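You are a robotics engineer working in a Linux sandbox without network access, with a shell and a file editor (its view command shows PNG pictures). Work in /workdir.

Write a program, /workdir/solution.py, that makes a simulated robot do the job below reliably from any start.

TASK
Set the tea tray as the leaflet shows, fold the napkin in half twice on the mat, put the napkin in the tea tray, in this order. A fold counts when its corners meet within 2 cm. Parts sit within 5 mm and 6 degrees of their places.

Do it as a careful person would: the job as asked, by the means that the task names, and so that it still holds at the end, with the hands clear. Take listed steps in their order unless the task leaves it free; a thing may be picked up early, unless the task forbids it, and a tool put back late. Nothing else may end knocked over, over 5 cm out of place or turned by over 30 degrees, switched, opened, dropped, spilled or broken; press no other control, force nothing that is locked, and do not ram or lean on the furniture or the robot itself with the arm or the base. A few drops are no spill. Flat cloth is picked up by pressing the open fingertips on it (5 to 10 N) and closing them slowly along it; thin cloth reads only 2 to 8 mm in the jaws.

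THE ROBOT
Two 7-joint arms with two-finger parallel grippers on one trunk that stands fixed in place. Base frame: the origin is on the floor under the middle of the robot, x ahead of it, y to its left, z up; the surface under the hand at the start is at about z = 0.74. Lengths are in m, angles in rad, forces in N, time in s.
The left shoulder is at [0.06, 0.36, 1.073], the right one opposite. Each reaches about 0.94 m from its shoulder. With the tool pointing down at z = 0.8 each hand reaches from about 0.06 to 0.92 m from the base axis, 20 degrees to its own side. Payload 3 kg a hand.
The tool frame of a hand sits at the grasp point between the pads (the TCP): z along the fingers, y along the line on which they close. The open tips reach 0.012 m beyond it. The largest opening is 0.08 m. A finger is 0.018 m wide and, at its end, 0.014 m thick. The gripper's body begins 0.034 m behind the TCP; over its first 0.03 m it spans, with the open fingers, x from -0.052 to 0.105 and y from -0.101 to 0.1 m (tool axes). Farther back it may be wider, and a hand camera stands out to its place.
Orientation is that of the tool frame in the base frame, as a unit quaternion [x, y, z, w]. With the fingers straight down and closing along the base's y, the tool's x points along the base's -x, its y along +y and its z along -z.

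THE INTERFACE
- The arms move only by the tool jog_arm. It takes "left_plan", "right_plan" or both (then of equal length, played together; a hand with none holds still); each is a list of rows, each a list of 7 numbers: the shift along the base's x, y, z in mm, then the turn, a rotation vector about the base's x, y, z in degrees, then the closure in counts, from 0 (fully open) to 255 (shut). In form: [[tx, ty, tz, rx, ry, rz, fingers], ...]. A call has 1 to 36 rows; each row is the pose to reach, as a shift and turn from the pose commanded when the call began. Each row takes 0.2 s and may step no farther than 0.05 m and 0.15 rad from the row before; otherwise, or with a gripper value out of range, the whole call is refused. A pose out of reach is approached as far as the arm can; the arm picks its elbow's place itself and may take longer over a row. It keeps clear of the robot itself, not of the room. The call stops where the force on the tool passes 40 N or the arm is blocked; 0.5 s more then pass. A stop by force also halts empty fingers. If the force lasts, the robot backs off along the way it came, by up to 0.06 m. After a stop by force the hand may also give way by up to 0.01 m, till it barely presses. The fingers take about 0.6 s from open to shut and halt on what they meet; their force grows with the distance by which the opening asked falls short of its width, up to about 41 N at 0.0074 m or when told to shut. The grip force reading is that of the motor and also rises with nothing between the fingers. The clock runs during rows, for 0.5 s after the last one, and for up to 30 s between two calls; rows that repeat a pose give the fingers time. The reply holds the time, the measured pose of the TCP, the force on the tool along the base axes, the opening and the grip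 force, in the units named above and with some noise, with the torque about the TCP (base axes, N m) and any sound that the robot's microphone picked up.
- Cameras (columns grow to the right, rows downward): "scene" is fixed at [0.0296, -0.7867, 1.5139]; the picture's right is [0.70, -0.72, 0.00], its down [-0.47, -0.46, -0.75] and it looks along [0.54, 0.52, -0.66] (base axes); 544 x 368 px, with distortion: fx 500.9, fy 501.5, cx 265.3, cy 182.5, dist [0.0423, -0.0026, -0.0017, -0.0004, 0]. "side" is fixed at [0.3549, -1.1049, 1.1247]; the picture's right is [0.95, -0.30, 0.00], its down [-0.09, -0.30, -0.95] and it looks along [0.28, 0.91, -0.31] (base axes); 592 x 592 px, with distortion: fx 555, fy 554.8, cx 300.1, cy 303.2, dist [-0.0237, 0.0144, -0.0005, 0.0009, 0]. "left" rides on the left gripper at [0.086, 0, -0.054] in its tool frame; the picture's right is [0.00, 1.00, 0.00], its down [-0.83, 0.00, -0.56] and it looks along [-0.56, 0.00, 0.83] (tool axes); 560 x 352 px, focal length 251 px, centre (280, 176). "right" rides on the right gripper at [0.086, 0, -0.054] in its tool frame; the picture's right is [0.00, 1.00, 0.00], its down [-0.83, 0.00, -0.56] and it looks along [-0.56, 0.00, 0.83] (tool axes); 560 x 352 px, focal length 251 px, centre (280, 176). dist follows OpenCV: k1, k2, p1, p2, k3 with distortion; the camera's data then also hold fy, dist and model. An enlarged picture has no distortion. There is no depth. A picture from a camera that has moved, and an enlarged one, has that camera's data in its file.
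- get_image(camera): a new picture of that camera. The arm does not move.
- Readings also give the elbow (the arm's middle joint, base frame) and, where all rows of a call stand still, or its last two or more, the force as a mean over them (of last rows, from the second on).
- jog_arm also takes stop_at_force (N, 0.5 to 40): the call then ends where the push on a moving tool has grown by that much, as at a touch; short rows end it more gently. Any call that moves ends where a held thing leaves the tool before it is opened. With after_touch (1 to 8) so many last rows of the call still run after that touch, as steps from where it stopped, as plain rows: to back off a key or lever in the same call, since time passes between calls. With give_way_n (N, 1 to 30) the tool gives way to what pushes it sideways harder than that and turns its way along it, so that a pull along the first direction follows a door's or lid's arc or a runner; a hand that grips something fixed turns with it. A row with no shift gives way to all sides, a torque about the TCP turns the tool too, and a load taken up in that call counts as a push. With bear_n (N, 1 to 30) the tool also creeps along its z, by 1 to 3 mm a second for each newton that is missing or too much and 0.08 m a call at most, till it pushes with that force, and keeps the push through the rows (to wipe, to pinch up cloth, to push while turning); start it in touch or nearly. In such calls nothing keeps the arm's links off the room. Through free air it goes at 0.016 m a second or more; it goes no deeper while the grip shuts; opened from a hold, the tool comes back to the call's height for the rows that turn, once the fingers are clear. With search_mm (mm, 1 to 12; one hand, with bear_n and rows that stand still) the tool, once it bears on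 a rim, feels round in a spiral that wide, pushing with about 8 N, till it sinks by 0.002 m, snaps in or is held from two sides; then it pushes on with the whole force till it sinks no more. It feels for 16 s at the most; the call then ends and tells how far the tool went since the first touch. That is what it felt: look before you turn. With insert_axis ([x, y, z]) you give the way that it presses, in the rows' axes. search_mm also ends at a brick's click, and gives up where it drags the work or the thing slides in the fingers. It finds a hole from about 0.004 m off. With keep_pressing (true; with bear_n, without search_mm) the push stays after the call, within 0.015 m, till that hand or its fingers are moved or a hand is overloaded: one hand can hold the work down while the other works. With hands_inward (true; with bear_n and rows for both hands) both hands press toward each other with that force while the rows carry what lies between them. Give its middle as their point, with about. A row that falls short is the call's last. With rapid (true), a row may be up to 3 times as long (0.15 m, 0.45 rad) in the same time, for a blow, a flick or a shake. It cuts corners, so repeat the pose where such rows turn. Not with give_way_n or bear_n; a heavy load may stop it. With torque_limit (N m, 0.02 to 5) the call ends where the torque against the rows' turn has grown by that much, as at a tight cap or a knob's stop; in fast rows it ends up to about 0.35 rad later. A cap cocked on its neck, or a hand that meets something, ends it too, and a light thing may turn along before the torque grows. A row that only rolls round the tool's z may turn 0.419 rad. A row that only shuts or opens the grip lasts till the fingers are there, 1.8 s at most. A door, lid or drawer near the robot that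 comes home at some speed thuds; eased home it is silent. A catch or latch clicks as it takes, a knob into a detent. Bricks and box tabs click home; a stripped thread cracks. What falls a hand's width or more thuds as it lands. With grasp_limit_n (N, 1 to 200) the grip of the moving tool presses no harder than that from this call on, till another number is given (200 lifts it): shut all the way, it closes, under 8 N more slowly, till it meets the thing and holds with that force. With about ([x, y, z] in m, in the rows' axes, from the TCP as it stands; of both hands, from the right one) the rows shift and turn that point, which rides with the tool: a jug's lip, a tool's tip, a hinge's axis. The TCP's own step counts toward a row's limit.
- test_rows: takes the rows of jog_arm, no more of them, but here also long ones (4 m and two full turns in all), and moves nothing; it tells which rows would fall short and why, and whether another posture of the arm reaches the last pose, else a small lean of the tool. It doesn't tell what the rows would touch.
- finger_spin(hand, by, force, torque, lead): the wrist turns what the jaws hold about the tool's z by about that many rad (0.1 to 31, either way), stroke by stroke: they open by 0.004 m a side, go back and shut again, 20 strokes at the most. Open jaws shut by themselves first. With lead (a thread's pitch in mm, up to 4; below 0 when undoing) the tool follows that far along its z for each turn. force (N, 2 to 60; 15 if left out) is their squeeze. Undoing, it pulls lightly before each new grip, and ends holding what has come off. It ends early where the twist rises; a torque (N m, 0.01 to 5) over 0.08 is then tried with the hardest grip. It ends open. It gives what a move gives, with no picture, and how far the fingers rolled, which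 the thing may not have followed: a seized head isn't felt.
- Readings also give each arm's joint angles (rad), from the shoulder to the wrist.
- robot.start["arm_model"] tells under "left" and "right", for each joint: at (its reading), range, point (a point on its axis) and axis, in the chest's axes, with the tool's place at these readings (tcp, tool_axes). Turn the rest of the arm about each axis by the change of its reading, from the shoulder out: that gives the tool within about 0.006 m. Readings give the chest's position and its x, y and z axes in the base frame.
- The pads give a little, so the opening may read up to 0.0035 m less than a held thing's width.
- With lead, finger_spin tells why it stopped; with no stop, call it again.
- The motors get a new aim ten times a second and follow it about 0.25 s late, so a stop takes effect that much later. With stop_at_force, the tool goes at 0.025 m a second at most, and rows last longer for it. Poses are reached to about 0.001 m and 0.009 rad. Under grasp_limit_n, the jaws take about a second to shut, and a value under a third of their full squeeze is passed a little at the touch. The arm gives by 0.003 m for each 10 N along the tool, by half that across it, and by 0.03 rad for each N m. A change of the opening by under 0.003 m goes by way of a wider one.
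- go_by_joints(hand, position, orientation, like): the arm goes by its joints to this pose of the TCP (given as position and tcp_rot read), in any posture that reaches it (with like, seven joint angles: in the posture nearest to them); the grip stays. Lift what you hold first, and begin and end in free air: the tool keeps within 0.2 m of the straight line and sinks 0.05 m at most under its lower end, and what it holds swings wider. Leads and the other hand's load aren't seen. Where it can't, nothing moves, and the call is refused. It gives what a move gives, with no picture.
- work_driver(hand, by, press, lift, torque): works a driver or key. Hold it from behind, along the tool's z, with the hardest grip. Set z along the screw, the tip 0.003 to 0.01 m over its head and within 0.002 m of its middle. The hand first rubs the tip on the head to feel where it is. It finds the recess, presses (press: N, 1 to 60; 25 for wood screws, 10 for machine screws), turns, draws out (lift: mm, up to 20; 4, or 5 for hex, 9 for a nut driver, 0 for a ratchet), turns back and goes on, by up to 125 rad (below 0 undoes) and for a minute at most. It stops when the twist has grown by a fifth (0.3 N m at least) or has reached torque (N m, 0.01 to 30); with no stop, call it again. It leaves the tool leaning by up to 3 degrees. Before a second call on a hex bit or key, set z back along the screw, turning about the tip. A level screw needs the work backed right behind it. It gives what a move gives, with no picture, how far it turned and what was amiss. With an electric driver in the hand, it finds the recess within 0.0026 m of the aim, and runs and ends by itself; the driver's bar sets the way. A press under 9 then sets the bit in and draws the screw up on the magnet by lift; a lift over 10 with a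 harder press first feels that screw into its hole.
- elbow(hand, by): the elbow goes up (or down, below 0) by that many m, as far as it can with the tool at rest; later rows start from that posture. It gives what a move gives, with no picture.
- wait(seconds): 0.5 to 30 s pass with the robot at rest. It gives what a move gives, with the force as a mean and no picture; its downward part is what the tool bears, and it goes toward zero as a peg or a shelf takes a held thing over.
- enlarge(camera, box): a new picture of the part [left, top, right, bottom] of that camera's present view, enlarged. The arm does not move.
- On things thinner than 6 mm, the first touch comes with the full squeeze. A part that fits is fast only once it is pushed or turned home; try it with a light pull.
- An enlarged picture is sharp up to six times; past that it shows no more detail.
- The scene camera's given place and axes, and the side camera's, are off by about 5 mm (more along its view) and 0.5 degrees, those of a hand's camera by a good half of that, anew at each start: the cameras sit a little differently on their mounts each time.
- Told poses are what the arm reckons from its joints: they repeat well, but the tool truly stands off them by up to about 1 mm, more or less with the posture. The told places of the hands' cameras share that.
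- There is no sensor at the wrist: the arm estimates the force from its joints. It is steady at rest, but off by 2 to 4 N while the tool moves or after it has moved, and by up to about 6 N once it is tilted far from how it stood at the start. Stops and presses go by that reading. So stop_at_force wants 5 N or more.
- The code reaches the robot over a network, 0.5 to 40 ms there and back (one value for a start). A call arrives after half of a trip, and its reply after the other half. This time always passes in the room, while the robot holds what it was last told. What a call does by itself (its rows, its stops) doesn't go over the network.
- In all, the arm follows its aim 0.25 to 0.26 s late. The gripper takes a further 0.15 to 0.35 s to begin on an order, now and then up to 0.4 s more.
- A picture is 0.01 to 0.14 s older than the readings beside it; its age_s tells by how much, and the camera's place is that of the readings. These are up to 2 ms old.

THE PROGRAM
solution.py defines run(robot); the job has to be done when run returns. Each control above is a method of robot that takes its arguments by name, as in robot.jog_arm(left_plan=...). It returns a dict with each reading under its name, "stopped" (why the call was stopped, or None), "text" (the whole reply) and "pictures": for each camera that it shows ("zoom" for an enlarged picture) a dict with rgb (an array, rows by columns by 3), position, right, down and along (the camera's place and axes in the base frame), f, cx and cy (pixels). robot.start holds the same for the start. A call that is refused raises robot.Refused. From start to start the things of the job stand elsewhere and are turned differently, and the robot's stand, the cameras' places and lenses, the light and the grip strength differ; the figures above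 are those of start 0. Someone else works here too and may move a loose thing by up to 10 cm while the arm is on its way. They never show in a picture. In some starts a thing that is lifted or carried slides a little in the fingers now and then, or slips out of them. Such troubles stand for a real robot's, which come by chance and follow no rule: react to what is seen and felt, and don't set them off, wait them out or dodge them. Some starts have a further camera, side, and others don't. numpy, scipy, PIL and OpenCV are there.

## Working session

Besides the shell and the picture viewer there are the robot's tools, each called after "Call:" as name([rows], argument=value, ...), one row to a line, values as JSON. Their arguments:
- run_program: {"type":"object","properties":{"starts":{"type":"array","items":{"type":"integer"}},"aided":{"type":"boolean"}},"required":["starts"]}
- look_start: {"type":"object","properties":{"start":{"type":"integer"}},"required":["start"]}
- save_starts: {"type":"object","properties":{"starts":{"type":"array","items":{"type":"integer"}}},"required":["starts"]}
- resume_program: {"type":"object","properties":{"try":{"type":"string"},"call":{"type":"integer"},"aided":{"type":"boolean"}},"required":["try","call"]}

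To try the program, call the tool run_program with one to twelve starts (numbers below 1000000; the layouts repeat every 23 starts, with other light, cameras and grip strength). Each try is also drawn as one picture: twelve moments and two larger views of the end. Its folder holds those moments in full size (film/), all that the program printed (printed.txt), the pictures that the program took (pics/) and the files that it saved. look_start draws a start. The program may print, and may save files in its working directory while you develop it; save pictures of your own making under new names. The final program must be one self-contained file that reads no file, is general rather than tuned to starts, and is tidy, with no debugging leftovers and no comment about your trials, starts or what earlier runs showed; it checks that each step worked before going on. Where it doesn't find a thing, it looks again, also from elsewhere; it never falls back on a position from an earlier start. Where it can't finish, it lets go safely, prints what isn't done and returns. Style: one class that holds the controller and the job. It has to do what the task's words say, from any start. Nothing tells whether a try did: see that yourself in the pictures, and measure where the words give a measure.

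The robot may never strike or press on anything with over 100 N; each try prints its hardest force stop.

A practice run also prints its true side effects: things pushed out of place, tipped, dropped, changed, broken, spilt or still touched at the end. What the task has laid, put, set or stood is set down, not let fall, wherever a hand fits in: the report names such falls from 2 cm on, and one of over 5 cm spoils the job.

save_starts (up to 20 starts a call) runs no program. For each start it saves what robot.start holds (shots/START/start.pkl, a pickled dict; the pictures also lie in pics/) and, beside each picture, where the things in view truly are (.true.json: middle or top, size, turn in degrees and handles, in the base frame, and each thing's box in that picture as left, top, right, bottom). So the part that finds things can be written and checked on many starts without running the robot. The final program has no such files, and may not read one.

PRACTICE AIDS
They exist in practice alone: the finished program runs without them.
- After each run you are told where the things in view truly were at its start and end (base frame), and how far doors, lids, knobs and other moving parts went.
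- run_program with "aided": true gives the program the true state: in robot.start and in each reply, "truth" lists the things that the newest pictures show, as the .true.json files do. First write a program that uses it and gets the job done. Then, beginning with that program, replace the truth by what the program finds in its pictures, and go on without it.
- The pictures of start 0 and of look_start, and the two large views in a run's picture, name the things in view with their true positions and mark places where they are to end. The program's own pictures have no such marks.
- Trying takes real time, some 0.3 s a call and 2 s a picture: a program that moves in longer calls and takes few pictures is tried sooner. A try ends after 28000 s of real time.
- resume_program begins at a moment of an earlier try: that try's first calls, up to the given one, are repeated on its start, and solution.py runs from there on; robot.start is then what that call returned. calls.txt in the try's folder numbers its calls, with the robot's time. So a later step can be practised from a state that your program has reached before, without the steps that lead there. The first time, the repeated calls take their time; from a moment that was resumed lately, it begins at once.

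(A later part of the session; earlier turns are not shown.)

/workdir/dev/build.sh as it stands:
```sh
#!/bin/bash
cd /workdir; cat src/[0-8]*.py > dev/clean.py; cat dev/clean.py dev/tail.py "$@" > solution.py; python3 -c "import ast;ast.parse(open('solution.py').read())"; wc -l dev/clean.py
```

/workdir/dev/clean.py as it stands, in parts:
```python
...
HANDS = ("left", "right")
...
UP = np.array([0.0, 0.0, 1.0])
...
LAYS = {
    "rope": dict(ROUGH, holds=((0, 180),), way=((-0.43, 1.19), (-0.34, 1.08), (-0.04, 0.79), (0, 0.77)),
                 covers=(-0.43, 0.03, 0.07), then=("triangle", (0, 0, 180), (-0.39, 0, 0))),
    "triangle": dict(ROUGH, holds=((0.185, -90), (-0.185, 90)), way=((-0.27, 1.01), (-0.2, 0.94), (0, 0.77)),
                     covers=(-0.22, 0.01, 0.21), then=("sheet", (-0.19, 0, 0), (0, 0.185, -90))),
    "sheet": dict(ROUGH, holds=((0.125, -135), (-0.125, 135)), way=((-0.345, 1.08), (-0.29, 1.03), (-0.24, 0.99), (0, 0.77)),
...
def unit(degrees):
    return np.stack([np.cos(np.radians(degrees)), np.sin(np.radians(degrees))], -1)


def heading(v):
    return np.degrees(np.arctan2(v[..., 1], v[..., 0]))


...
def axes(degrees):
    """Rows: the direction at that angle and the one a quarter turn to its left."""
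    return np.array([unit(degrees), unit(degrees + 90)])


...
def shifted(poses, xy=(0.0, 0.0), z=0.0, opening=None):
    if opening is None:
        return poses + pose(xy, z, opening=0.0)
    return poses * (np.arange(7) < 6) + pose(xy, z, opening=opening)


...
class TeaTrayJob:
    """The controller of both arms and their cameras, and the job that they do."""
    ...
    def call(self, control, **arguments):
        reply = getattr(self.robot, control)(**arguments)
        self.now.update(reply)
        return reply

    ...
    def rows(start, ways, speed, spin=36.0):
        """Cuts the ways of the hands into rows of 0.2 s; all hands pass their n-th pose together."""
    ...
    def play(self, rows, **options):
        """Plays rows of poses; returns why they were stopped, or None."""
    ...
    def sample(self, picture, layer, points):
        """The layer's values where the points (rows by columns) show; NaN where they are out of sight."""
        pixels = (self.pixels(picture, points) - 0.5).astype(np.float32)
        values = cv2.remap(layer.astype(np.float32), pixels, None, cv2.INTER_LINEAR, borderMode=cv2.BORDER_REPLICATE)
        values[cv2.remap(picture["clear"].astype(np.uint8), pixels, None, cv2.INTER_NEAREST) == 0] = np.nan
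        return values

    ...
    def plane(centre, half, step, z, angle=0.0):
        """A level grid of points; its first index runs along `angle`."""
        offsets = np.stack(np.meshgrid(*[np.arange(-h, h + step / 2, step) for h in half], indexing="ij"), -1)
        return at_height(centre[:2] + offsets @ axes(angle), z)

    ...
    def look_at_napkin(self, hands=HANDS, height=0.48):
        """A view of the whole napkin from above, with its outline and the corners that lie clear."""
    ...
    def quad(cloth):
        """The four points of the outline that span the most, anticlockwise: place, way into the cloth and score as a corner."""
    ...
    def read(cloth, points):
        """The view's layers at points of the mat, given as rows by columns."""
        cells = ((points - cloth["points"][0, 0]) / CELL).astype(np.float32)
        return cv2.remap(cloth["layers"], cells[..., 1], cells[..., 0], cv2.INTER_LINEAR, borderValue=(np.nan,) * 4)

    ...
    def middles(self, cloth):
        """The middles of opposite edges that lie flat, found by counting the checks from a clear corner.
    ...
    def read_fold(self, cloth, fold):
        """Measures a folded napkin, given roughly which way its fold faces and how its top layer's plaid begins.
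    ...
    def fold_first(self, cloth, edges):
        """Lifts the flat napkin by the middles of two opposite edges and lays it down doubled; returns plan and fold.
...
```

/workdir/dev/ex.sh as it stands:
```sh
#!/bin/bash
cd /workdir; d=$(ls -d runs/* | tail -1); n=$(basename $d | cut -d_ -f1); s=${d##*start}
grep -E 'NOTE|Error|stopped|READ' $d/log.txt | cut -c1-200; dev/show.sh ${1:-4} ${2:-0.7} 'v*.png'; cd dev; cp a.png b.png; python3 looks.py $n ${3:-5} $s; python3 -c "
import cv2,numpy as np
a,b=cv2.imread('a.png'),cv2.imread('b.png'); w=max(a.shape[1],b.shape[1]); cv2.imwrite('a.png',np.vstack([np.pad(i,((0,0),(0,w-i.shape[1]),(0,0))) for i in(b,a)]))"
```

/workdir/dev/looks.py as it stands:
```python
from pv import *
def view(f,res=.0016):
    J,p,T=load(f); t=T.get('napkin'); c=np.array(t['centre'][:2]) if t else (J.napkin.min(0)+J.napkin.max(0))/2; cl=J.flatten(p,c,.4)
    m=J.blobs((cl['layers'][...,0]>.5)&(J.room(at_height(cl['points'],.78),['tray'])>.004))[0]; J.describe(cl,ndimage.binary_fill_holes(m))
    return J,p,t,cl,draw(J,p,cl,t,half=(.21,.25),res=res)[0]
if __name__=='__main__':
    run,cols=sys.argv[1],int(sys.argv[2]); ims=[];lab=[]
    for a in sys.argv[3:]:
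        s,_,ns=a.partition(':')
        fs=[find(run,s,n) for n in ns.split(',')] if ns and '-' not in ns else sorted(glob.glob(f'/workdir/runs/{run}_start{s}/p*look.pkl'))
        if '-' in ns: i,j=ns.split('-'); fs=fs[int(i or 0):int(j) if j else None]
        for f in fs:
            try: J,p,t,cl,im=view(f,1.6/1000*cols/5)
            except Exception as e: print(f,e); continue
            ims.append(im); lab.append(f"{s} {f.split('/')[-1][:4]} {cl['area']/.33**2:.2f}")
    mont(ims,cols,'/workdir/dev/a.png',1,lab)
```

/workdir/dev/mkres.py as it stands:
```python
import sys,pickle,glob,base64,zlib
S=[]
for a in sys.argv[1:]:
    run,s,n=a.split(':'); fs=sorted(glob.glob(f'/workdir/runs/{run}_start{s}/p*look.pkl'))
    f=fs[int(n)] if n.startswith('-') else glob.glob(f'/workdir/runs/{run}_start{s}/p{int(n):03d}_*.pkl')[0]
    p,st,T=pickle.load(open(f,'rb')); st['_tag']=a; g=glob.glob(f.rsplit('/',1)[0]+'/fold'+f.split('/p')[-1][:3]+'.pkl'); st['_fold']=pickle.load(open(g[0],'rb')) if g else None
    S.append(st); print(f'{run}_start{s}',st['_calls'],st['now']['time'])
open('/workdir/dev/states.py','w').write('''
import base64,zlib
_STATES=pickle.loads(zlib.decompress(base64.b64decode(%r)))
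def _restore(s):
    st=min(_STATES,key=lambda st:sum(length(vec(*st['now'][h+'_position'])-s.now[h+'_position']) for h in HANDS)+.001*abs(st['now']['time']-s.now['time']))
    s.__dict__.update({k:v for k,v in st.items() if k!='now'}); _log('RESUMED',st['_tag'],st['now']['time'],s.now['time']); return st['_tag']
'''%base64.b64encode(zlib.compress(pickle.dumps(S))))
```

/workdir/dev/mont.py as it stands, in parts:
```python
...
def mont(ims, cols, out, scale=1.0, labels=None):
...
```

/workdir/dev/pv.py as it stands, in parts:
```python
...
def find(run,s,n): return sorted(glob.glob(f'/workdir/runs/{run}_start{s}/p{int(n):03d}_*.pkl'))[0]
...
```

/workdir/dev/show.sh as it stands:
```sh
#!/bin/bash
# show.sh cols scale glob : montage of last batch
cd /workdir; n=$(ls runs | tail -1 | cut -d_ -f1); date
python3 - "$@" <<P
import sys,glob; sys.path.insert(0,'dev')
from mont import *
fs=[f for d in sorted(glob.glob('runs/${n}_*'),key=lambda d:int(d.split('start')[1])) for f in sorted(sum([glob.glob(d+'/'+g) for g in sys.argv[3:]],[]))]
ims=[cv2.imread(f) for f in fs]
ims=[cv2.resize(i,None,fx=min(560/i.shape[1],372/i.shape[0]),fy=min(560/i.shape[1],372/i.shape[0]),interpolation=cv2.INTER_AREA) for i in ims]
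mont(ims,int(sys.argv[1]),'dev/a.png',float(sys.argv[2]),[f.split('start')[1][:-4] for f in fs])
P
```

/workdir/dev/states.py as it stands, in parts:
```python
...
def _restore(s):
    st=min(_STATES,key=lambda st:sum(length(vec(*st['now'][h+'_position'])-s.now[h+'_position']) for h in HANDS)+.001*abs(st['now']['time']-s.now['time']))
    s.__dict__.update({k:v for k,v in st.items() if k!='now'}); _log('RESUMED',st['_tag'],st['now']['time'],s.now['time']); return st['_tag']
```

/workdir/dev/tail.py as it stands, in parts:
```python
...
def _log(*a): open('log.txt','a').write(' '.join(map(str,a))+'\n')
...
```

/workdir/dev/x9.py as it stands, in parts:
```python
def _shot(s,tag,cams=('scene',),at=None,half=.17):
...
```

View /workdir/dev/a.png

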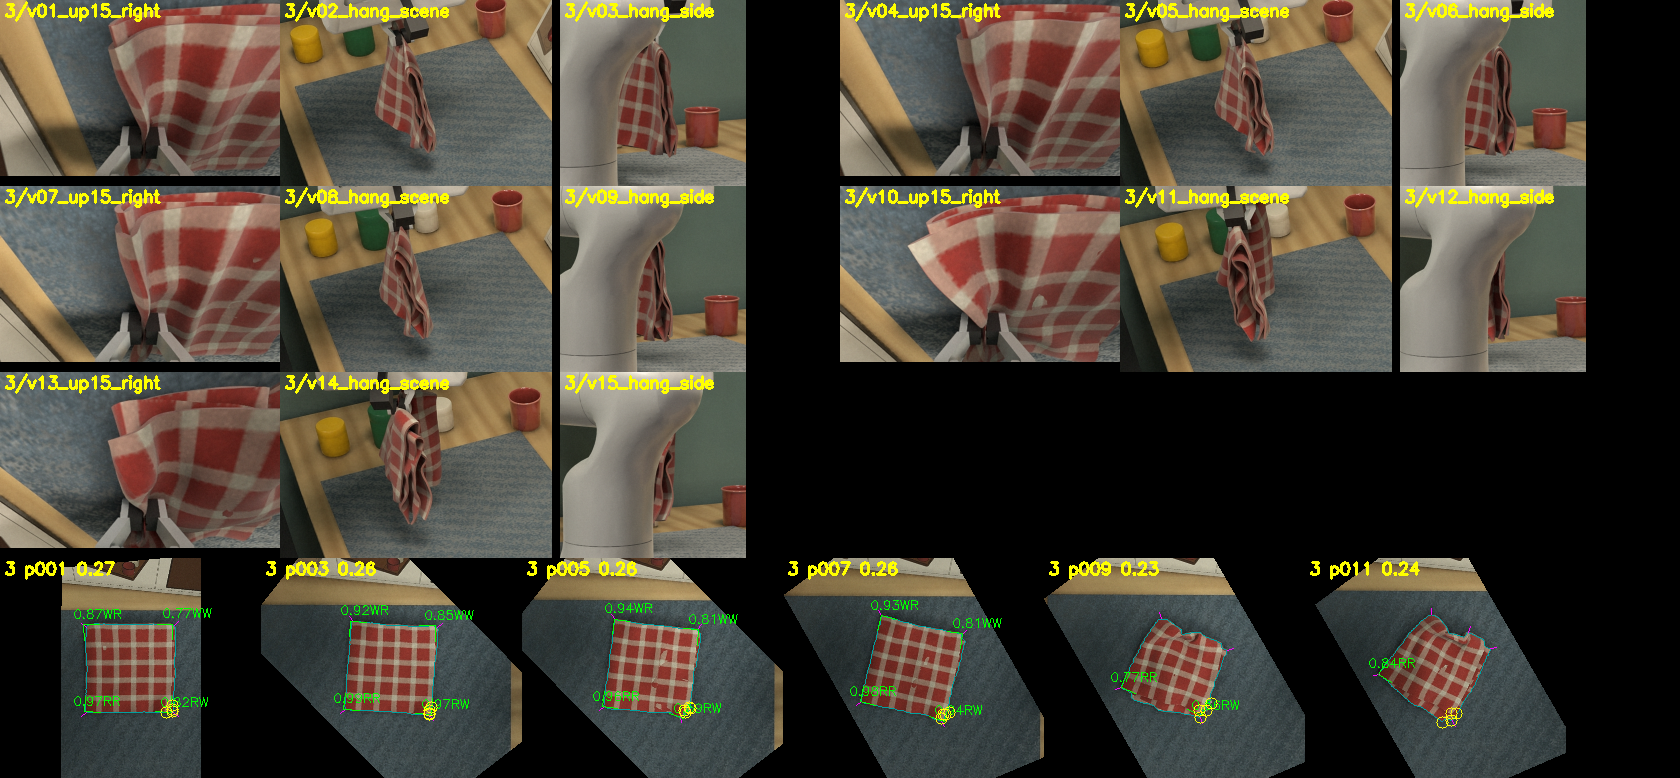

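```bash
cd /workdir; cat dev/fv.py; for s in 0 1 3 6 9 10 17 19 20 21; do echo "== $s"; grep -E 'LOOK|PLAN|stroke \[|-> stroke|> stroke' runs/062_start$s/log.txt | sed -E 's/site.*//; s/  +/ /g' | awk '/ PLAN first/{print; exit} {print}' | grep -E 'LOOK|PLAN' | tail -7 | cut -c1-100; done
```

```text
from looks import *
def zoom(run,s,n,half=.035,res=.0003):
    J,p,t,cl,_=view(find(run,s,n)); f=pickle.load(open(f'/workdir/runs/{run}_start{s}/fold{int(n):03d}.pkl','rb')); r=J.read_fold(cl,f); C=np.array(t['own_corners']); out=[]
    for c in (*r['tops'],r['tops'].mean(0)):
        P=J.plane(c+.012*unit(r['facing']),(half,half),res,.745,r['facing'])[::-1,::-1]; im=np.ascontiguousarray(np.nan_to_num(J.sample(p,p['rgb'],P))[...,::-1].astype(np.uint8))
        Q=lambda q: tuple(np.round((((P[0,0,:2]-np.array(q[:2]))@axes(r['facing']).T)/res)[::-1]).astype(int).tolist())
        m=(J.read(cl,P[...,:2])[...,0]>.5).astype(np.uint8); cv2.drawContours(im,cv2.findContours(m,0,1)[0],-1,(160,160,0),1)
        for q in r['tops']: cv2.drawMarker(im,Q(q),(0,255,0),0,10)
        for i,q in enumerate(C): cv2.circle(im,Q(q),4,(0,255,255),1); cv2.putText(im,f'{i}:{q[2]*1000-743:.0f}',Q(q),0,.45,(0,255,255),1)
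        out.append(im)
    return out
if __name__=='__main__':
    ims=[];lab=[]
    for a in sys.argv[3:]:
        s,ns=a.split(':')
        for n in ns.split(','): o=zoom(sys.argv[1],s,n); ims+=o; lab+=[f'{s} {n}']*len(o)
    mont(ims,int(sys.argv[2]),'/workdir/dev/a.png',1,lab)
== 0
 167.3 #75 LOOK p22 area 0.45 0.40 0.75 0.63 0.40 [361 44 275 302] [265 401]
 PLAN sheet cost 1.11 
 236.0 #103 LOOK p25 area 0.68 0.95 0.63 0.40 0.40 [279 314 275 204] [392 358]
 PLAN square cost 1.10 
 282.2 #119 LOOK p28 area 0.89 0.68 0.93 0.96 0.76 [319 315 333 308] [460 442]
 297.5 #128 LOOK p29 area 0.98 0.40 0.96 0.96 0.94 [323 328 337 321] [456 471]
 PLAN first cost 0.36 
== 1
 PLAN sheet cost 1.43 
 278.6 #112 LOOK p26 area 0.74 0.88 0.40 0.40 0.69 [299 258 303 311] [431 395]
 295.9 #121 LOOK p27 area 0.76 0.84 0.40 0.40 0.40 [301 256 303 307] [402 422]
 311.0 #129 LOOK p28 area 0.85 0.82 0.69 0.62 0.40 [310 286 322 311] [470 396]
 PLAN square cost 1.65 
 373.9 #151 LOOK p31 area 0.94 0.74 0.61 0.85 0.40 [311 280 334 314] [449 427]
 PLAN first cost 0.77 
== 3
 59.3 #27 LOOK p11 area 0.46 0.40 0.40 0.40 0.94 [114 365 291 217] [214 446]
 PLAN triangle cost 0.28 
 99.5 #41 LOOK p14 area 0.48 0.87 0.40 0.40 0.40 [292 330 424 31] [313 429]
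 PLAN sheet cost 1.43 
 140.2 #56 LOOK p17 area 0.86 0.86 0.40 0.97 0.40 [257 318 319 324] [452 408]
 154.0 #64 LOOK p18 area 1.00 0.96 0.67 0.97 0.93 [329 320 332 331] [457 471]
 PLAN first cost 0.39 
== 6
 PLAN sheet cost 0.63 
 232.2 #101 LOOK p22 area 0.50 0.40 0.40 0.40 0.98 [323 286 322 105] [322 402]
 245.2 #109 LOOK p23 area 0.50 0.80 0.40 0.40 0.99 [336 315 306 110] [341 393]
 PLAN sheet cost 0.23 
 303.2 #131 LOOK p26 area 0.90 0.62 0.97 0.96 0.88 [309 291 337 325] [434 458]
 318.1 #140 LOOK p27 area 0.95 0.91 0.97 0.96 0.95 [315 327 332 332] [478 446]
 PLAN first cost 0.25 
== 9
 357.1 #137 LOOK p29 area 0.43 0.40 0.40 0.62 0.40 [237 305 267 189] [424 213]
 372.9 #146 LOOK p31 area 0.53 0.40 0.63 0.40 0.40 [387 329 201 109] [365 304]
 PLAN sheet cost 1.21 
 407.5 #161 LOOK p34 area 0.75 0.96 0.83 0.40 0.40 [272 321 306 244] [416 387]
 420.4 #169 LOOK p35 area 0.75 0.96 0.68 0.69 0.40 [258 305 317 279] [391 425]
 433.6 #177 LOOK p36 area 0.97 0.98 0.98 0.93 0.40 [267 338 338 327] [472 424]
 PLAN first cost 0.46 
== 10
 PLAN sheet cost 1.48 
 182.8 #70 LOOK p19 area 0.77 0.40 0.40 0.82 0.40 [270 282 268 299] [396 395]
 198.4 #78 LOOK p20 area 0.73 0.86 0.40 0.40 0.67 [282 299 284 282] [376 432]
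 217.0 #89 LOOK p22 area 0.85 0.92 0.40 0.82 0.89 [294 308 310 299] [454 402]
 PLAN square cost 0.28 
 263.1 #104 LOOK p25 area 0.94 0.95 0.75 0.92 0.79 [333 314 312 312] [460 440]
 PLAN first cost 0.25 
== 17
 PLAN triangle cost 0.26 
 100.7 #42 LOOK p14 area 0.46 0.40 0.40 0.98 0.40 [ 54 395 316 300] [286 444]
 PLAN sheet cost 0.80 
 142.8 #58 LOOK p17 area 0.81 0.78 0.40 0.40 0.95 [303 297 283 305] [429 411]
 158.6 #66 LOOK p18 area 0.90 0.66 0.40 0.92 0.94 [315 308 301 331] [425 462]
 175.8 #74 LOOK p19 area 0.96 0.68 0.60 0.92 0.98 [317 325 329 336] [466 459]
 PLAN first cost 1.60 
== 19
 NOPLAN first 2
 207.8 #88 LOOK p21 area 0.94 0.98 0.96 0.91 0.40 [284 336 338 326] [470 437]
 NOPLAN first 2
 224.4 #97 LOOK p22 area 0.95 0.97 0.95 0.90 0.40 [293 335 337 317] [465 441]
 NOPLAN first 2
 240.6 #106 LOOK p23 area 0.91 0.98 0.88 0.94 0.40 [320 322 329 309] [442 462]
 PLAN first cost 1.12 
== 20
 91.4 #45 LOOK p14 area 0.60 0.91 0.61 0.40 0.62 [248 271 243 290] [348 397]
 PLAN sheet cost 1.82 
 129.6 #59 LOOK p17 area 0.87 0.96 0.85 0.40 0.72 [287 326 293 307] [415 443]
 144.4 #67 LOOK p18 area 0.86 0.91 0.82 0.57 0.88 [298 327 288 323] [455 420]
 165.3 #77 LOOK p20 area 0.89 0.92 0.85 0.57 0.84 [284 326 335 311] [439 449]
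 180.4 #85 LOOK p21 area 0.98 0.96 0.92 0.72 0.83 [309 330 332 328] [470 449]
 PLAN first cost 1.09 
== 21
 337.0 #133 LOOK p29 area 0.85 0.95 0.69 0.58 0.40 [291 325 318 276] [454 398]
 350.1 #141 LOOK p30 area 0.85 0.97 0.69 0.82 0.68 [322 323 325 252] [465 394]
 PLAN square cost 1.10 
 391.0 #156 LOOK p33 area 0.85 0.40 0.87 0.40 0.40 [288 309 301 269] [426 398]
 407.7 #165 LOOK p34 area 0.81 0.77 0.71 0.60 0.40 [274 331 329 243] [405 422]
 426.2 #173 LOOK p35 area 0.93 0.91 0.96 0.93 0.72 [308 335 335 288] [478 413]
 PLAN first cost 2.36 
```

```bash
cd /workdir/dev; cat looks.py | head -40; cat > cv.py <<'E'
from looks import *
def zoom(run,s,n,half=.05,res=.00045):
    J,p,t,cl,_=view(find(run,s,n)); C=np.array(t['own_corners']); out=[]; q=J.quad(cl); mid=cl['inside'].mean(0)
    for k in q:
        if k['score']>.8: continue
        a=heading(k['at']-mid)
        P=J.plane(k['at']-.005*unit(a),(half,half),res,.745,a)[::-1,::-1]; im=np.ascontiguousarray(np.nan_to_num(J.sample(p,p['rgb'],P))[...,::-1].astype(np.uint8))
        Q=lambda q: tuple(np.round((((P[0,0,:2]-np.array(q[:2]))@axes(a).T)/res)[::-1]).astype(int).tolist())
        cv2.drawMarker(im,Q(k['at']),(0,255,0),0,10)
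        for i,c in enumerate(C): cv2.circle(im,Q(c),4,(0,255,255),1); cv2.putText(im,f'{c[2]*1000-743:.0f}',Q(c),0,.55,(0,255,255),1)
        out.append((im,f"{s} {n} {k['score']:.2f}"))
    return out
if __name__=='__main__':
    o=[]
    for a in sys.argv[3:]:
        s,ns=a.split(':')
        for n in ns.split(','): o+=zoom(sys.argv[1],s,n)
    mont([a for a,_ in o],int(sys.argv[2]),'/workdir/dev/a.png',1,[b for _,b in o])
E
python3 cv.py 062 7 0:28,29 1:31 3:17,18 6:26 9:36 10:25 17:18,19 19:21,22,23 20:20,21 21:35
```

```text
from pv import *
def view(f,res=.0016):
    J,p,T=load(f); t=T.get('napkin'); c=np.array(t['centre'][:2]) if t else (J.napkin.min(0)+J.napkin.max(0))/2; cl=J.flatten(p,c,.4)
    m=J.blobs((cl['layers'][...,0]>.5)&(J.room(at_height(cl['points'],.78),['tray'])>.004))[0]; J.describe(cl,ndimage.binary_fill_holes(m))
    return J,p,t,cl,draw(J,p,cl,t,half=(.21,.25),res=res)[0]
if __name__=='__main__':
    run,cols=sys.argv[1],int(sys.argv[2]); ims=[];lab=[]
    for a in sys.argv[3:]:
        s,_,ns=a.partition(':')
        fs=[find(run,s,n) for n in ns.split(',')] if ns and '-' not in ns else sorted(glob.glob(f'/workdir/runs/{run}_start{s}/p*look.pkl'))
        if '-' in ns: i,j=ns.split('-'); fs=fs[int(i or 0):int(j) if j else None]
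        for f in fs:
            try: J,p,t,cl,im=view(f,1.6/1000*cols/5)
            except Exception as e: print(f,e); continue
            ims.append(im); lab.append(f"{s} {f.split('/')[-1][:4]} {cl['area']/.33**2:.2f}")
    mont(ims,cols,'/workdir/dev/a.png',1,lab)
```

View /workdir/dev/a.png

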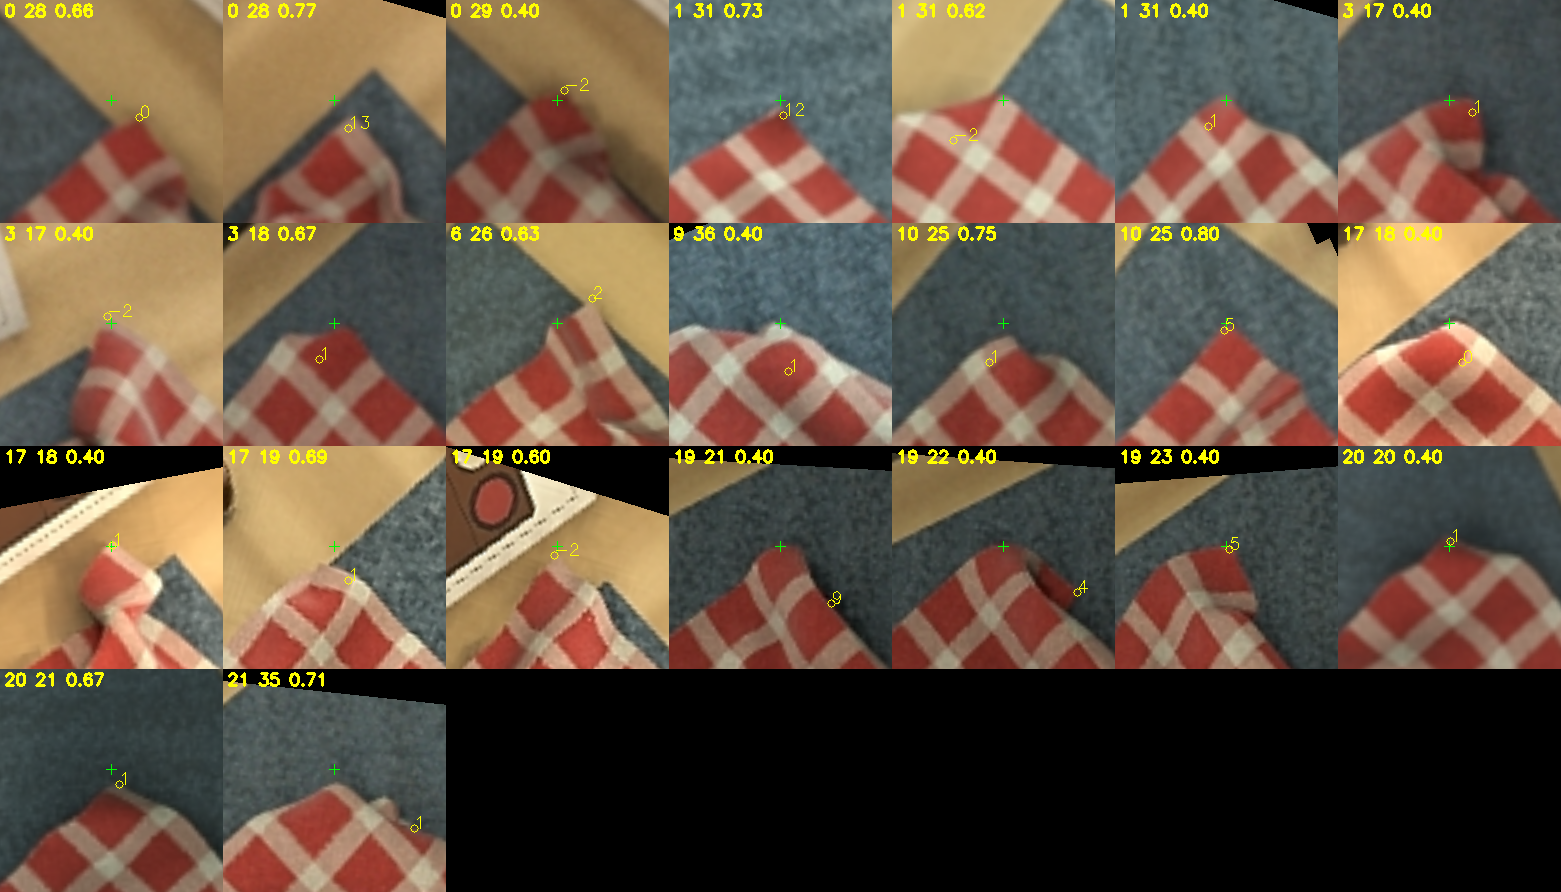

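```bash
cd /workdir; for s in 0 1 3 6 9 10 17 19 20 21; do echo "== $s"; awk '/ PLAN first/{p=1} p' runs/062_start$s/log.txt | grep -E 'PLAN first|READ|LOOK' | head -3 | sed -E 's/  +/ /g' | cut -c1-230; done; cd dev; python3 looks.py 062 5 1:31,34 9:36,39 17:19,22 19:23,26 21:35,38 2>&1 | tail -3
```

```text
== 0
 PLAN first cost 0.36 site [0.5329, 0.1694, 119.8414] r [ 0.603 -0.166] 89>30 t0 L0 l [0.608 0.121] -91>-150 t0 L0
 334.2 #142 LOOK p32 area 0.52 0.95 0.97 0.96 0.97 [166 331 167 336] [372 374]
 READ [[0, 2], [-1, 1], [1, -1]] w [2, 5] [0.98 0.99] true [[[3, 2], [1, -2]], [[2, 1], [2, 1]]]
== 1
 PLAN first cost 0.77 site [0.6719, 0.1092, 119.838] r [ 0.686 -0.169] 89>30 t0 L0 l [0.691 0.119] -88>-150 t0 L44
 409.5 #166 LOOK p34 area 0.51 0.95 0.97 0.74 0.67 [174 328 161 329] [370 368]
 READ [[0, 5], [-3, 0], [-4, -5]] w [-3, -5] [0.87 0.92] true [[[2, 4], [0, -21]], [[6, 5], [2, -1]]]
== 3
 PLAN first cost 0.39 site [0.5154, 0.1547, -0.1844] l [0.41 0.094] -86>-90 t-12 L32 r [ 0.445 -0.187] 94>90 t-12 L12
 193.0 #80 LOOK p21 area 0.51 0.92 0.96 0.98 0.98 [324 166 337 169] [369 372]
 READ [[1, 2], [0, 3], [0, 1]] w [2, 8] [0.99 0.98] true [[[0, -4], [5, -2]], [[1, 4], [21, 21]]]
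== 6
 PLAN first cost 0.25 site [0.5936, 0.1551, -0.1498] l [0.562 0.269] -97>-90 t0 L0 r [ 0.518 -0.012] 86>90 t0 L0
 352.8 #154 LOOK p30 area 0.51 0.96 0.79 0.98 0.97 [327 167 339 166] [376 370]
 READ [[0, 7], [0, 7], [-2, 0]] w [0, 2] [0.99 0.98] true [[[0, -1], [3, 8]], [[0, 11], [2, 7]]]
== 9
 PLAN first cost 0.46 site [0.5015, -0.0669, 255.0726] r [0.647 0.05 ] 173>165 t22 L22 l [0.36 0.088] -5>-15 t-12 L12
 473.1 #191 LOOK p39 area 0.53 0.94 0.98 0.93 0.96 [166 341 166 337] [377 378]
 READ [[0, 0], [0, -1], [0, -1]] w [0, 5] [0.96 0.99] true [[[15, -23], [0, -8]], [[1, -2], [2, 3]]]
== 10
 PLAN first cost 0.25 site [0.6169, 0.0678, 135.017] r [ 0.66 -0.124] 82>45 t0 L0 l [0.694 0.155] -91>-135 t0 L32
 297.2 #119 LOOK p28 area 0.51 0.95 0.95 0.97 0.96 [164 324 166 336] [370 368]
 READ [[0, 0], [0, 0], [-1, 0]] w [3, -10] [0.99 0.98] true [[[7, -1], [1, -3]], [[17, 25], [0, 8]]]
== 17
 PLAN first cost 1.60 site [0.6441, -0.0456, 150.082] r [ 0.697 -0.195] 94>60 t0 L0 l [0.652 0.08 ] -88>-120 t0 L44
 220.4 #89 LOOK p22 area 0.52 0.93 0.86 0.97 0.97 [180 325 163 338] [374 373]
 READ [[1, -1], [1, 0], [2, 1]] w [-6, 24] [0.98 0.99] true [[[0, -18], [0, -1]], [[0, 6], [54, -11]]]
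== 19
 PLAN first cost 1.12 site [0.6051, -0.0663, 149.8383] r [ 0.713 -0.296] 103>60 t0 L0 l [ 0.667 -0.034] -78>-120 t0 L32
 279.2 #121 LOOK p26 area 0.53 0.98 0.93 0.84 0.91 [336 160 310 197] [366 371]
 READ [[0, -1], [0, 0], [0, 2]] w [60, -14] [0.98 0.99] true [[[5, -6]], [[-2, 24], [0, 1]]]
== 20
 PLAN first cost 1.09 site [0.6051, -0.0673, 149.9514] r [ 0.766 -0.212] 102>60 t0 L0 l [0.715 0.068] -77>-120 t0 L32
 240.4 #111 LOOK p24 area 0.85 0.95 0.77 0.70 0.89 [306 265 336 293] [438 412]
 279.0 #126 LOOK p27 area 0.91 0.96 0.59 0.67 0.84 [336 288 327 291] [442 439]
== 21
 PLAN first cost 2.36 site [0.7437, 0.0282, 45.06] l [0.704 0.083] -83>-45 t0 L0 r [ 0.734 -0.197] 99>135 t0 L22
 462.0 #187 LOOK p38 area 0.50 0.89 0.92 0.58 0.94 [159 326 164 339] [368 371]
 READ [[3, -5], [-1, -5], [2, 0]] w [0, -11] [0.72 0.97] true [[[10, -32], [5, 1]], [[16, 8], [1, 7]]]
```

View /workdir/dev/a.png

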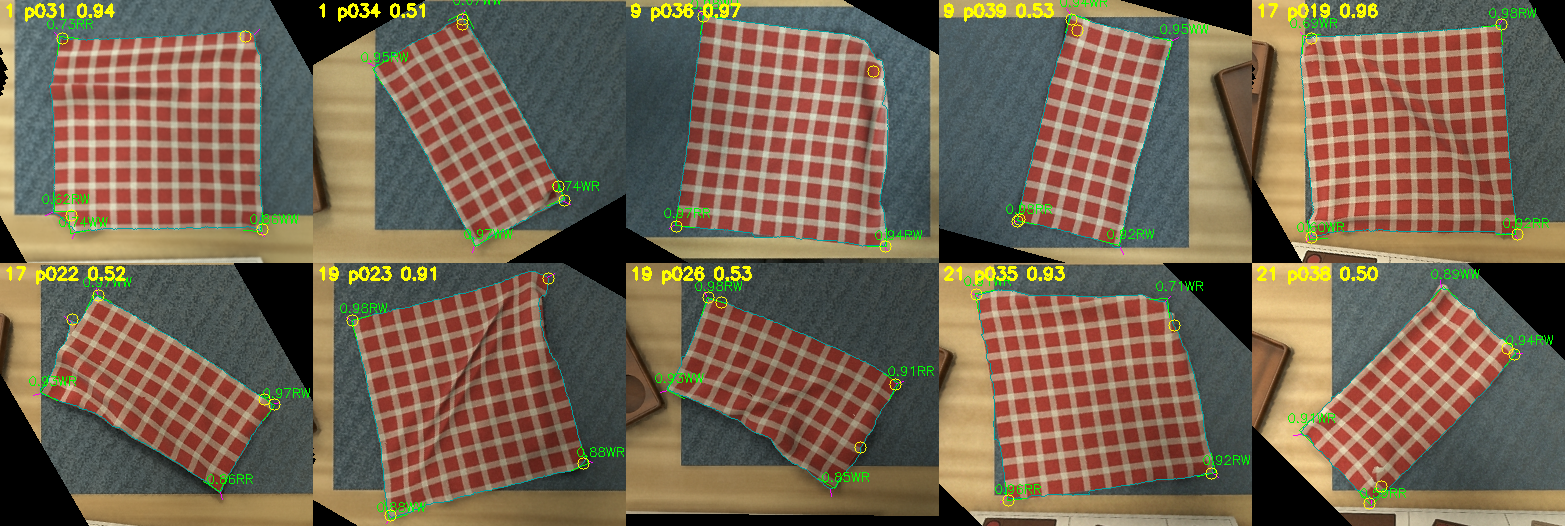

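```bash
cd /workdir; python3 dev/mkres.py 062:3:18; cat > dev/x10.py <<'E'
exec(open('/dev/null').read()) if 0 else None
def _c3(s,tag):
    C=np.array(_T['napkin']['own_corners']); m=(s.aim['left'][:3]+s.aim['right'][:3])/2; a=heading(s.aim['left'][:2]-s.aim['right'][:2])-90
    _log('NOTE',tag,round(s.now['time'],1),np.c_[1000*(C-m)[:,:2]@axes(a).T,1000*(C[:,2]-.743)].round().astype(int).tolist())
LAYS['first']['way']=WAY
_draw=TeaTrayJob.draw
def _draw2(s,rows):
    z=rows['left'][:,2]; k=np.flatnonzero(z>z.max()-.001)[-1]+1
    _draw(s,{h:o[:k] for h,o in rows.items()}); m=(s.aim['left'][:3]+s.aim['right'][:3])/2
    _shot(s,'hang',['scene','side'],m-.1*UP,.2); _c3(s,'hang'); s.call('wait',seconds=2); _shot(s,'wait',['scene'],m-.1*UP,.2); _c3(s,'wait')
    f=unit(heading(s.aim['left'][:2]-s.aim['right'][:2])-90)
    for amp,dz,n in SHAKES:
        sg=np.r_[np.tile(np.repeat([1,-1],n),3),0,0,0]
        _log('NOTE shake',amp,dz,n,s.play({h:shifted(np.tile(s.aim[h],(len(sg),1)),amp*sg[:,None]*f,dz*sg) for h in HANDS},rapid=True)); _shot(s,'shaken',['scene'],m-.1*UP,.2); _c3(s,'shaken')
    return _draw(s,{h:o[k:] for h,o in rows.items()})
TeaTrayJob.draw=_draw2
def _run(s):
    _restore(s); s.best_sites={}; cloth=s.look_at_napkin(); plan,fold=s.fold_first(cloth,s.middles(cloth)); s.read_fold(s.look_at_napkin(),fold)
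TeaTrayJob.run=_run
E
sed -n '1,11p' dev/x9.py > dev/shot.py; cat > dev/tr.py <<'E'
WAY=((-0.24, 0.96), (-0.2, 0.91),(-0.12, 0.85), (0, 0.765)); SHAKES=[(.02,0,1),(.03,0,2),(0,.03,1)]
E
dev/build.sh dev/c1.py dev/states.py dev/shot.py dev/tr.py dev/x10.py
```

```text
062_start3 64 154.0
1709 dev/clean.py
```

Call:
resume_program(try="062_start3", call=64, aided=true)

```text
start 3: the program ran to its end; ended at 187 s after 11 calls; force stops 0; side effects: tray napkin is still touched; picture: runs/069_start3/film.png
truly, at the start (base frame, m): tea tray middle [0.44, -0.398, 0.751], turned 165.0 degrees; tea caddy middle [0.376, 0.415, 0.776], turned 141.0 degrees; sugar tin middle [0.282, 0.432, 0.767], turned -170.0 degrees; milk powder tin middle [0.479, 0.425, 0.765], turned -119.0 degrees; enamel cup middle [0.625, 0.362, 0.771], turned 33.0 degrees; napkin middle [0.421, 0.071, 0.76], its own corners [[0.376, 0.168, 0.772], [0.395, 0.063, 0.744], [0.468, 0.043, 0.774], [0.491, 0.142, 0.744]], 24% lying open; tea tray top [0.477, -0.408, 0.746], turned 165.0 degrees; tea tray leaflet middle [0.74, 0.064, 0.873], turned -95.0 degrees
truly, at the end (base frame, m): tea tray middle [0.44, -0.398, 0.751], turned 165.0 degrees; tea caddy middle [0.376, 0.415, 0.776], turned 141.0 degrees; sugar tin middle [0.282, 0.432, 0.767], turned -170.0 degrees; milk powder tin middle [0.479, 0.425, 0.765], turned -119.0 degrees; enamel cup middle [0.625, 0.362, 0.771], turned 33.0 degrees; napkin middle [0.605, 0.182, 0.874], its own corners [[0.627, 0.03, 0.802], [0.632, 0.026, 0.802], [0.611, 0.335, 0.795], [0.605, 0.337, 0.811]], 9% lying open; mat top [0.42, 0.095, 0.743], turned -90.0 degrees; tea tray top [0.477, -0.408, 0.746], turned 165.0 degrees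; tea tray leaflet middle [0.74, 0.064, 0.873], turned -95.0 degrees
NameError("name '_CAM' is not defined")
```

```bash
cd /workdir; dev/ex.sh 4 0.7 5
```

```text
 NameError("name '_CAM' is not defined")
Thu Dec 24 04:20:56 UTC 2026Traceback (most recent call last):
  File "<stdin>", line 6, in <module>
  File "/workdir/dev/mont.py", line 5, in mont
    h=max(i.shape[0] for i in ims); w=max(i.shape[1] for i in ims)
ValueError: max() iterable argument is empty
```

View /workdir/dev/a.png

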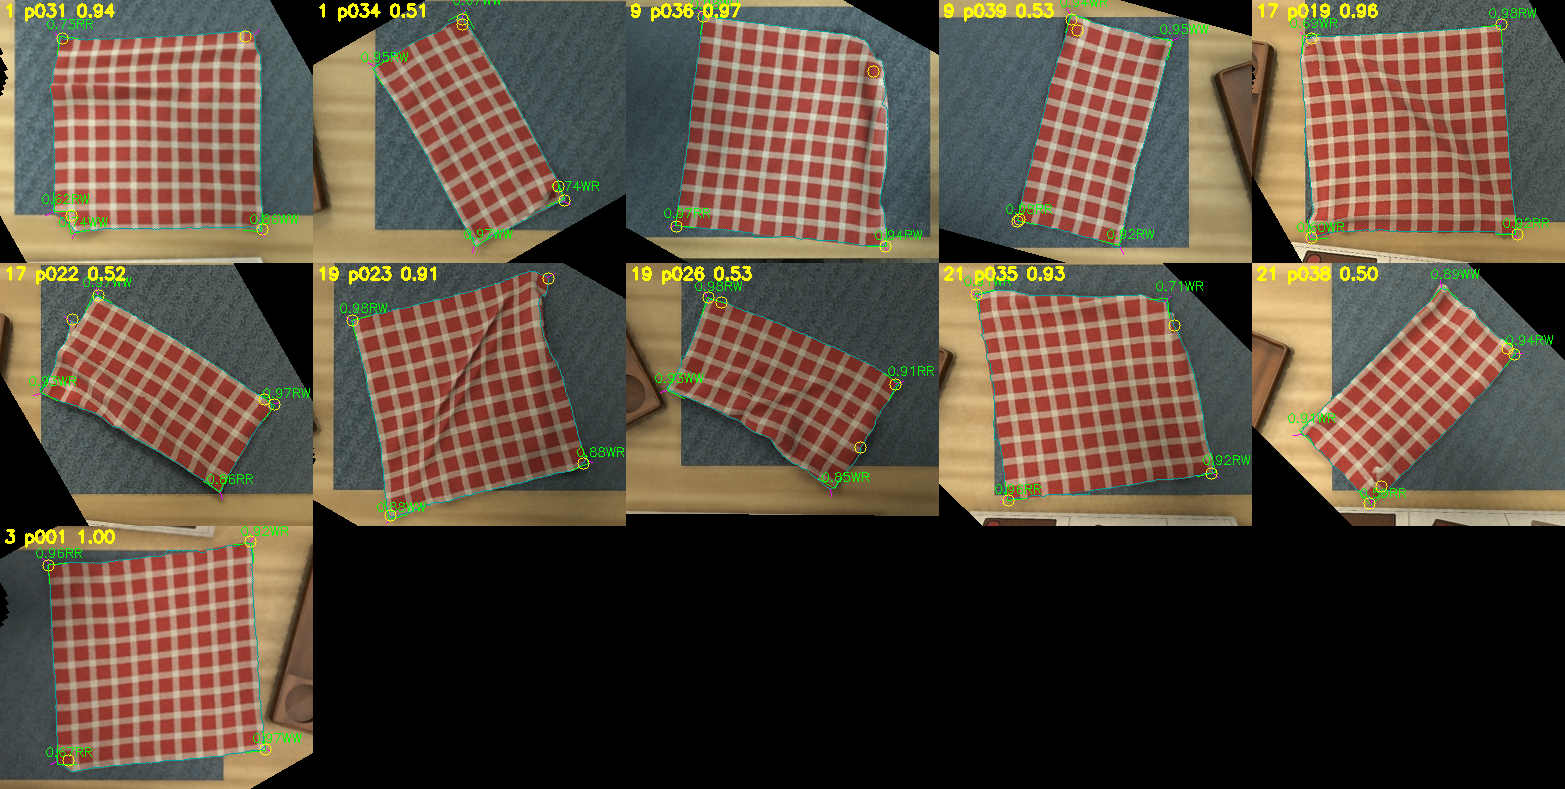

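```bash
cd /workdir; echo '_CAM={}; _V=[0]' >> dev/shot.py; cat dev/shot.py | tail -4 | cut -c1-100; dev/build.sh dev/c1.py dev/states.py dev/shot.py dev/tr.py dev/x10.py; python3 -m pyflakes solution.py 2>&1 | head -5
```

```text
            c=_CAM[cam]; l=np.array([c['right'],c['down'],c['along']])@(at-vec(*c['position'])); u=l
            raw=s.call('enlarge',camera=cam,box=np.r_[np.maximum(u-r,0),np.minimum(u+r,[W,H])].astyp
        _V[0]+=1; cv2.imwrite(f'v{_V[0]:02d}_{tag}_{cam}.png',np.asarray(raw['rgb'])[...,::-1])
_CAM={}; _V=[0]
1709 dev/clean.py
python3.13: No module named pyflakes
```

Call:
resume_program(try="062_start3", call=64, aided=true)

```text
start 3: the program ran to its end; ended at 209 s after 30 calls; force stops 0; side effects: none; picture: runs/070_start3/film.png
truly, at the start (base frame, m): tea tray middle [0.44, -0.398, 0.751], turned 165.0 degrees; tea caddy middle [0.376, 0.415, 0.776], turned 141.0 degrees; sugar tin middle [0.282, 0.432, 0.767], turned -170.0 degrees; milk powder tin middle [0.479, 0.425, 0.765], turned -119.0 degrees; enamel cup middle [0.625, 0.362, 0.771], turned 33.0 degrees; napkin middle [0.421, 0.071, 0.76], its own corners [[0.376, 0.168, 0.772], [0.395, 0.063, 0.744], [0.468, 0.043, 0.774], [0.491, 0.142, 0.744]], 24% lying open; tea tray top [0.477, -0.408, 0.746], turned 165.0 degrees; tea tray leaflet middle [0.74, 0.064, 0.873], turned -95.0 degrees
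truly, at the end (base frame, m): tea tray middle [0.44, -0.398, 0.751], turned 165.0 degrees; tea caddy middle [0.376, 0.415, 0.776], turned 141.0 degrees; sugar tin middle [0.282, 0.432, 0.767], turned -170.0 degrees; milk powder tin middle [0.479, 0.425, 0.765], turned -119.0 degrees; enamel cup middle [0.625, 0.362, 0.771], turned 33.0 degrees; napkin middle [0.439, 0.189, 0.745], its own corners [[0.51, 0.02, 0.745], [0.514, 0.021, 0.746], [0.517, 0.354, 0.751], [0.5, 0.342, 0.749]], 49% lying open; mat top [0.42, 0.095, 0.743], turned -90.0 degrees; tea tray top [0.477, -0.408, 0.746], turned 165.0 degrees; tea tray leaflet middle [0.74, 0.064, 0.873], turned -95.0 degrees
```

```bash
cd /workdir; dev/ex.sh 4 0.7 5
```

```text
NOTE hang 183.1 [[4, -159, 58], [31, -161, 60], [-4, 161, 54], [-9, 161, 69]]
NOTE wait 185.7 [[9, -159, 58], [29, -161, 59], [-1, 162, 54], [-4, 162, 70]]
NOTE shake 0.02 0 1 None
NOTE shaken 188.1 [[0, -161, 56], [14, -164, 57], [-1, 162, 53], [-10, 162, 69]]
NOTE shake 0.03 0 2 None
NOTE shaken 191.6 [[6, -154, 57], [7, -162, 57], [-2, 158, 52], [-5, 157, 67]]
NOTE shake 0 0.03 1 None
NOTE shaken 194.0 [[10, -160, 57], [27, -161, 58], [-2, 163, 54], [-4, 162, 69]]
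           READ [[-1, 0], [-2, -1], [-1, 0]] w [-12, 6] [0.99 0.99] true [[[2, -3], [-2, -4]], [[1, 1], [18, 13]]]
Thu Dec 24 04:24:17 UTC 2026
```

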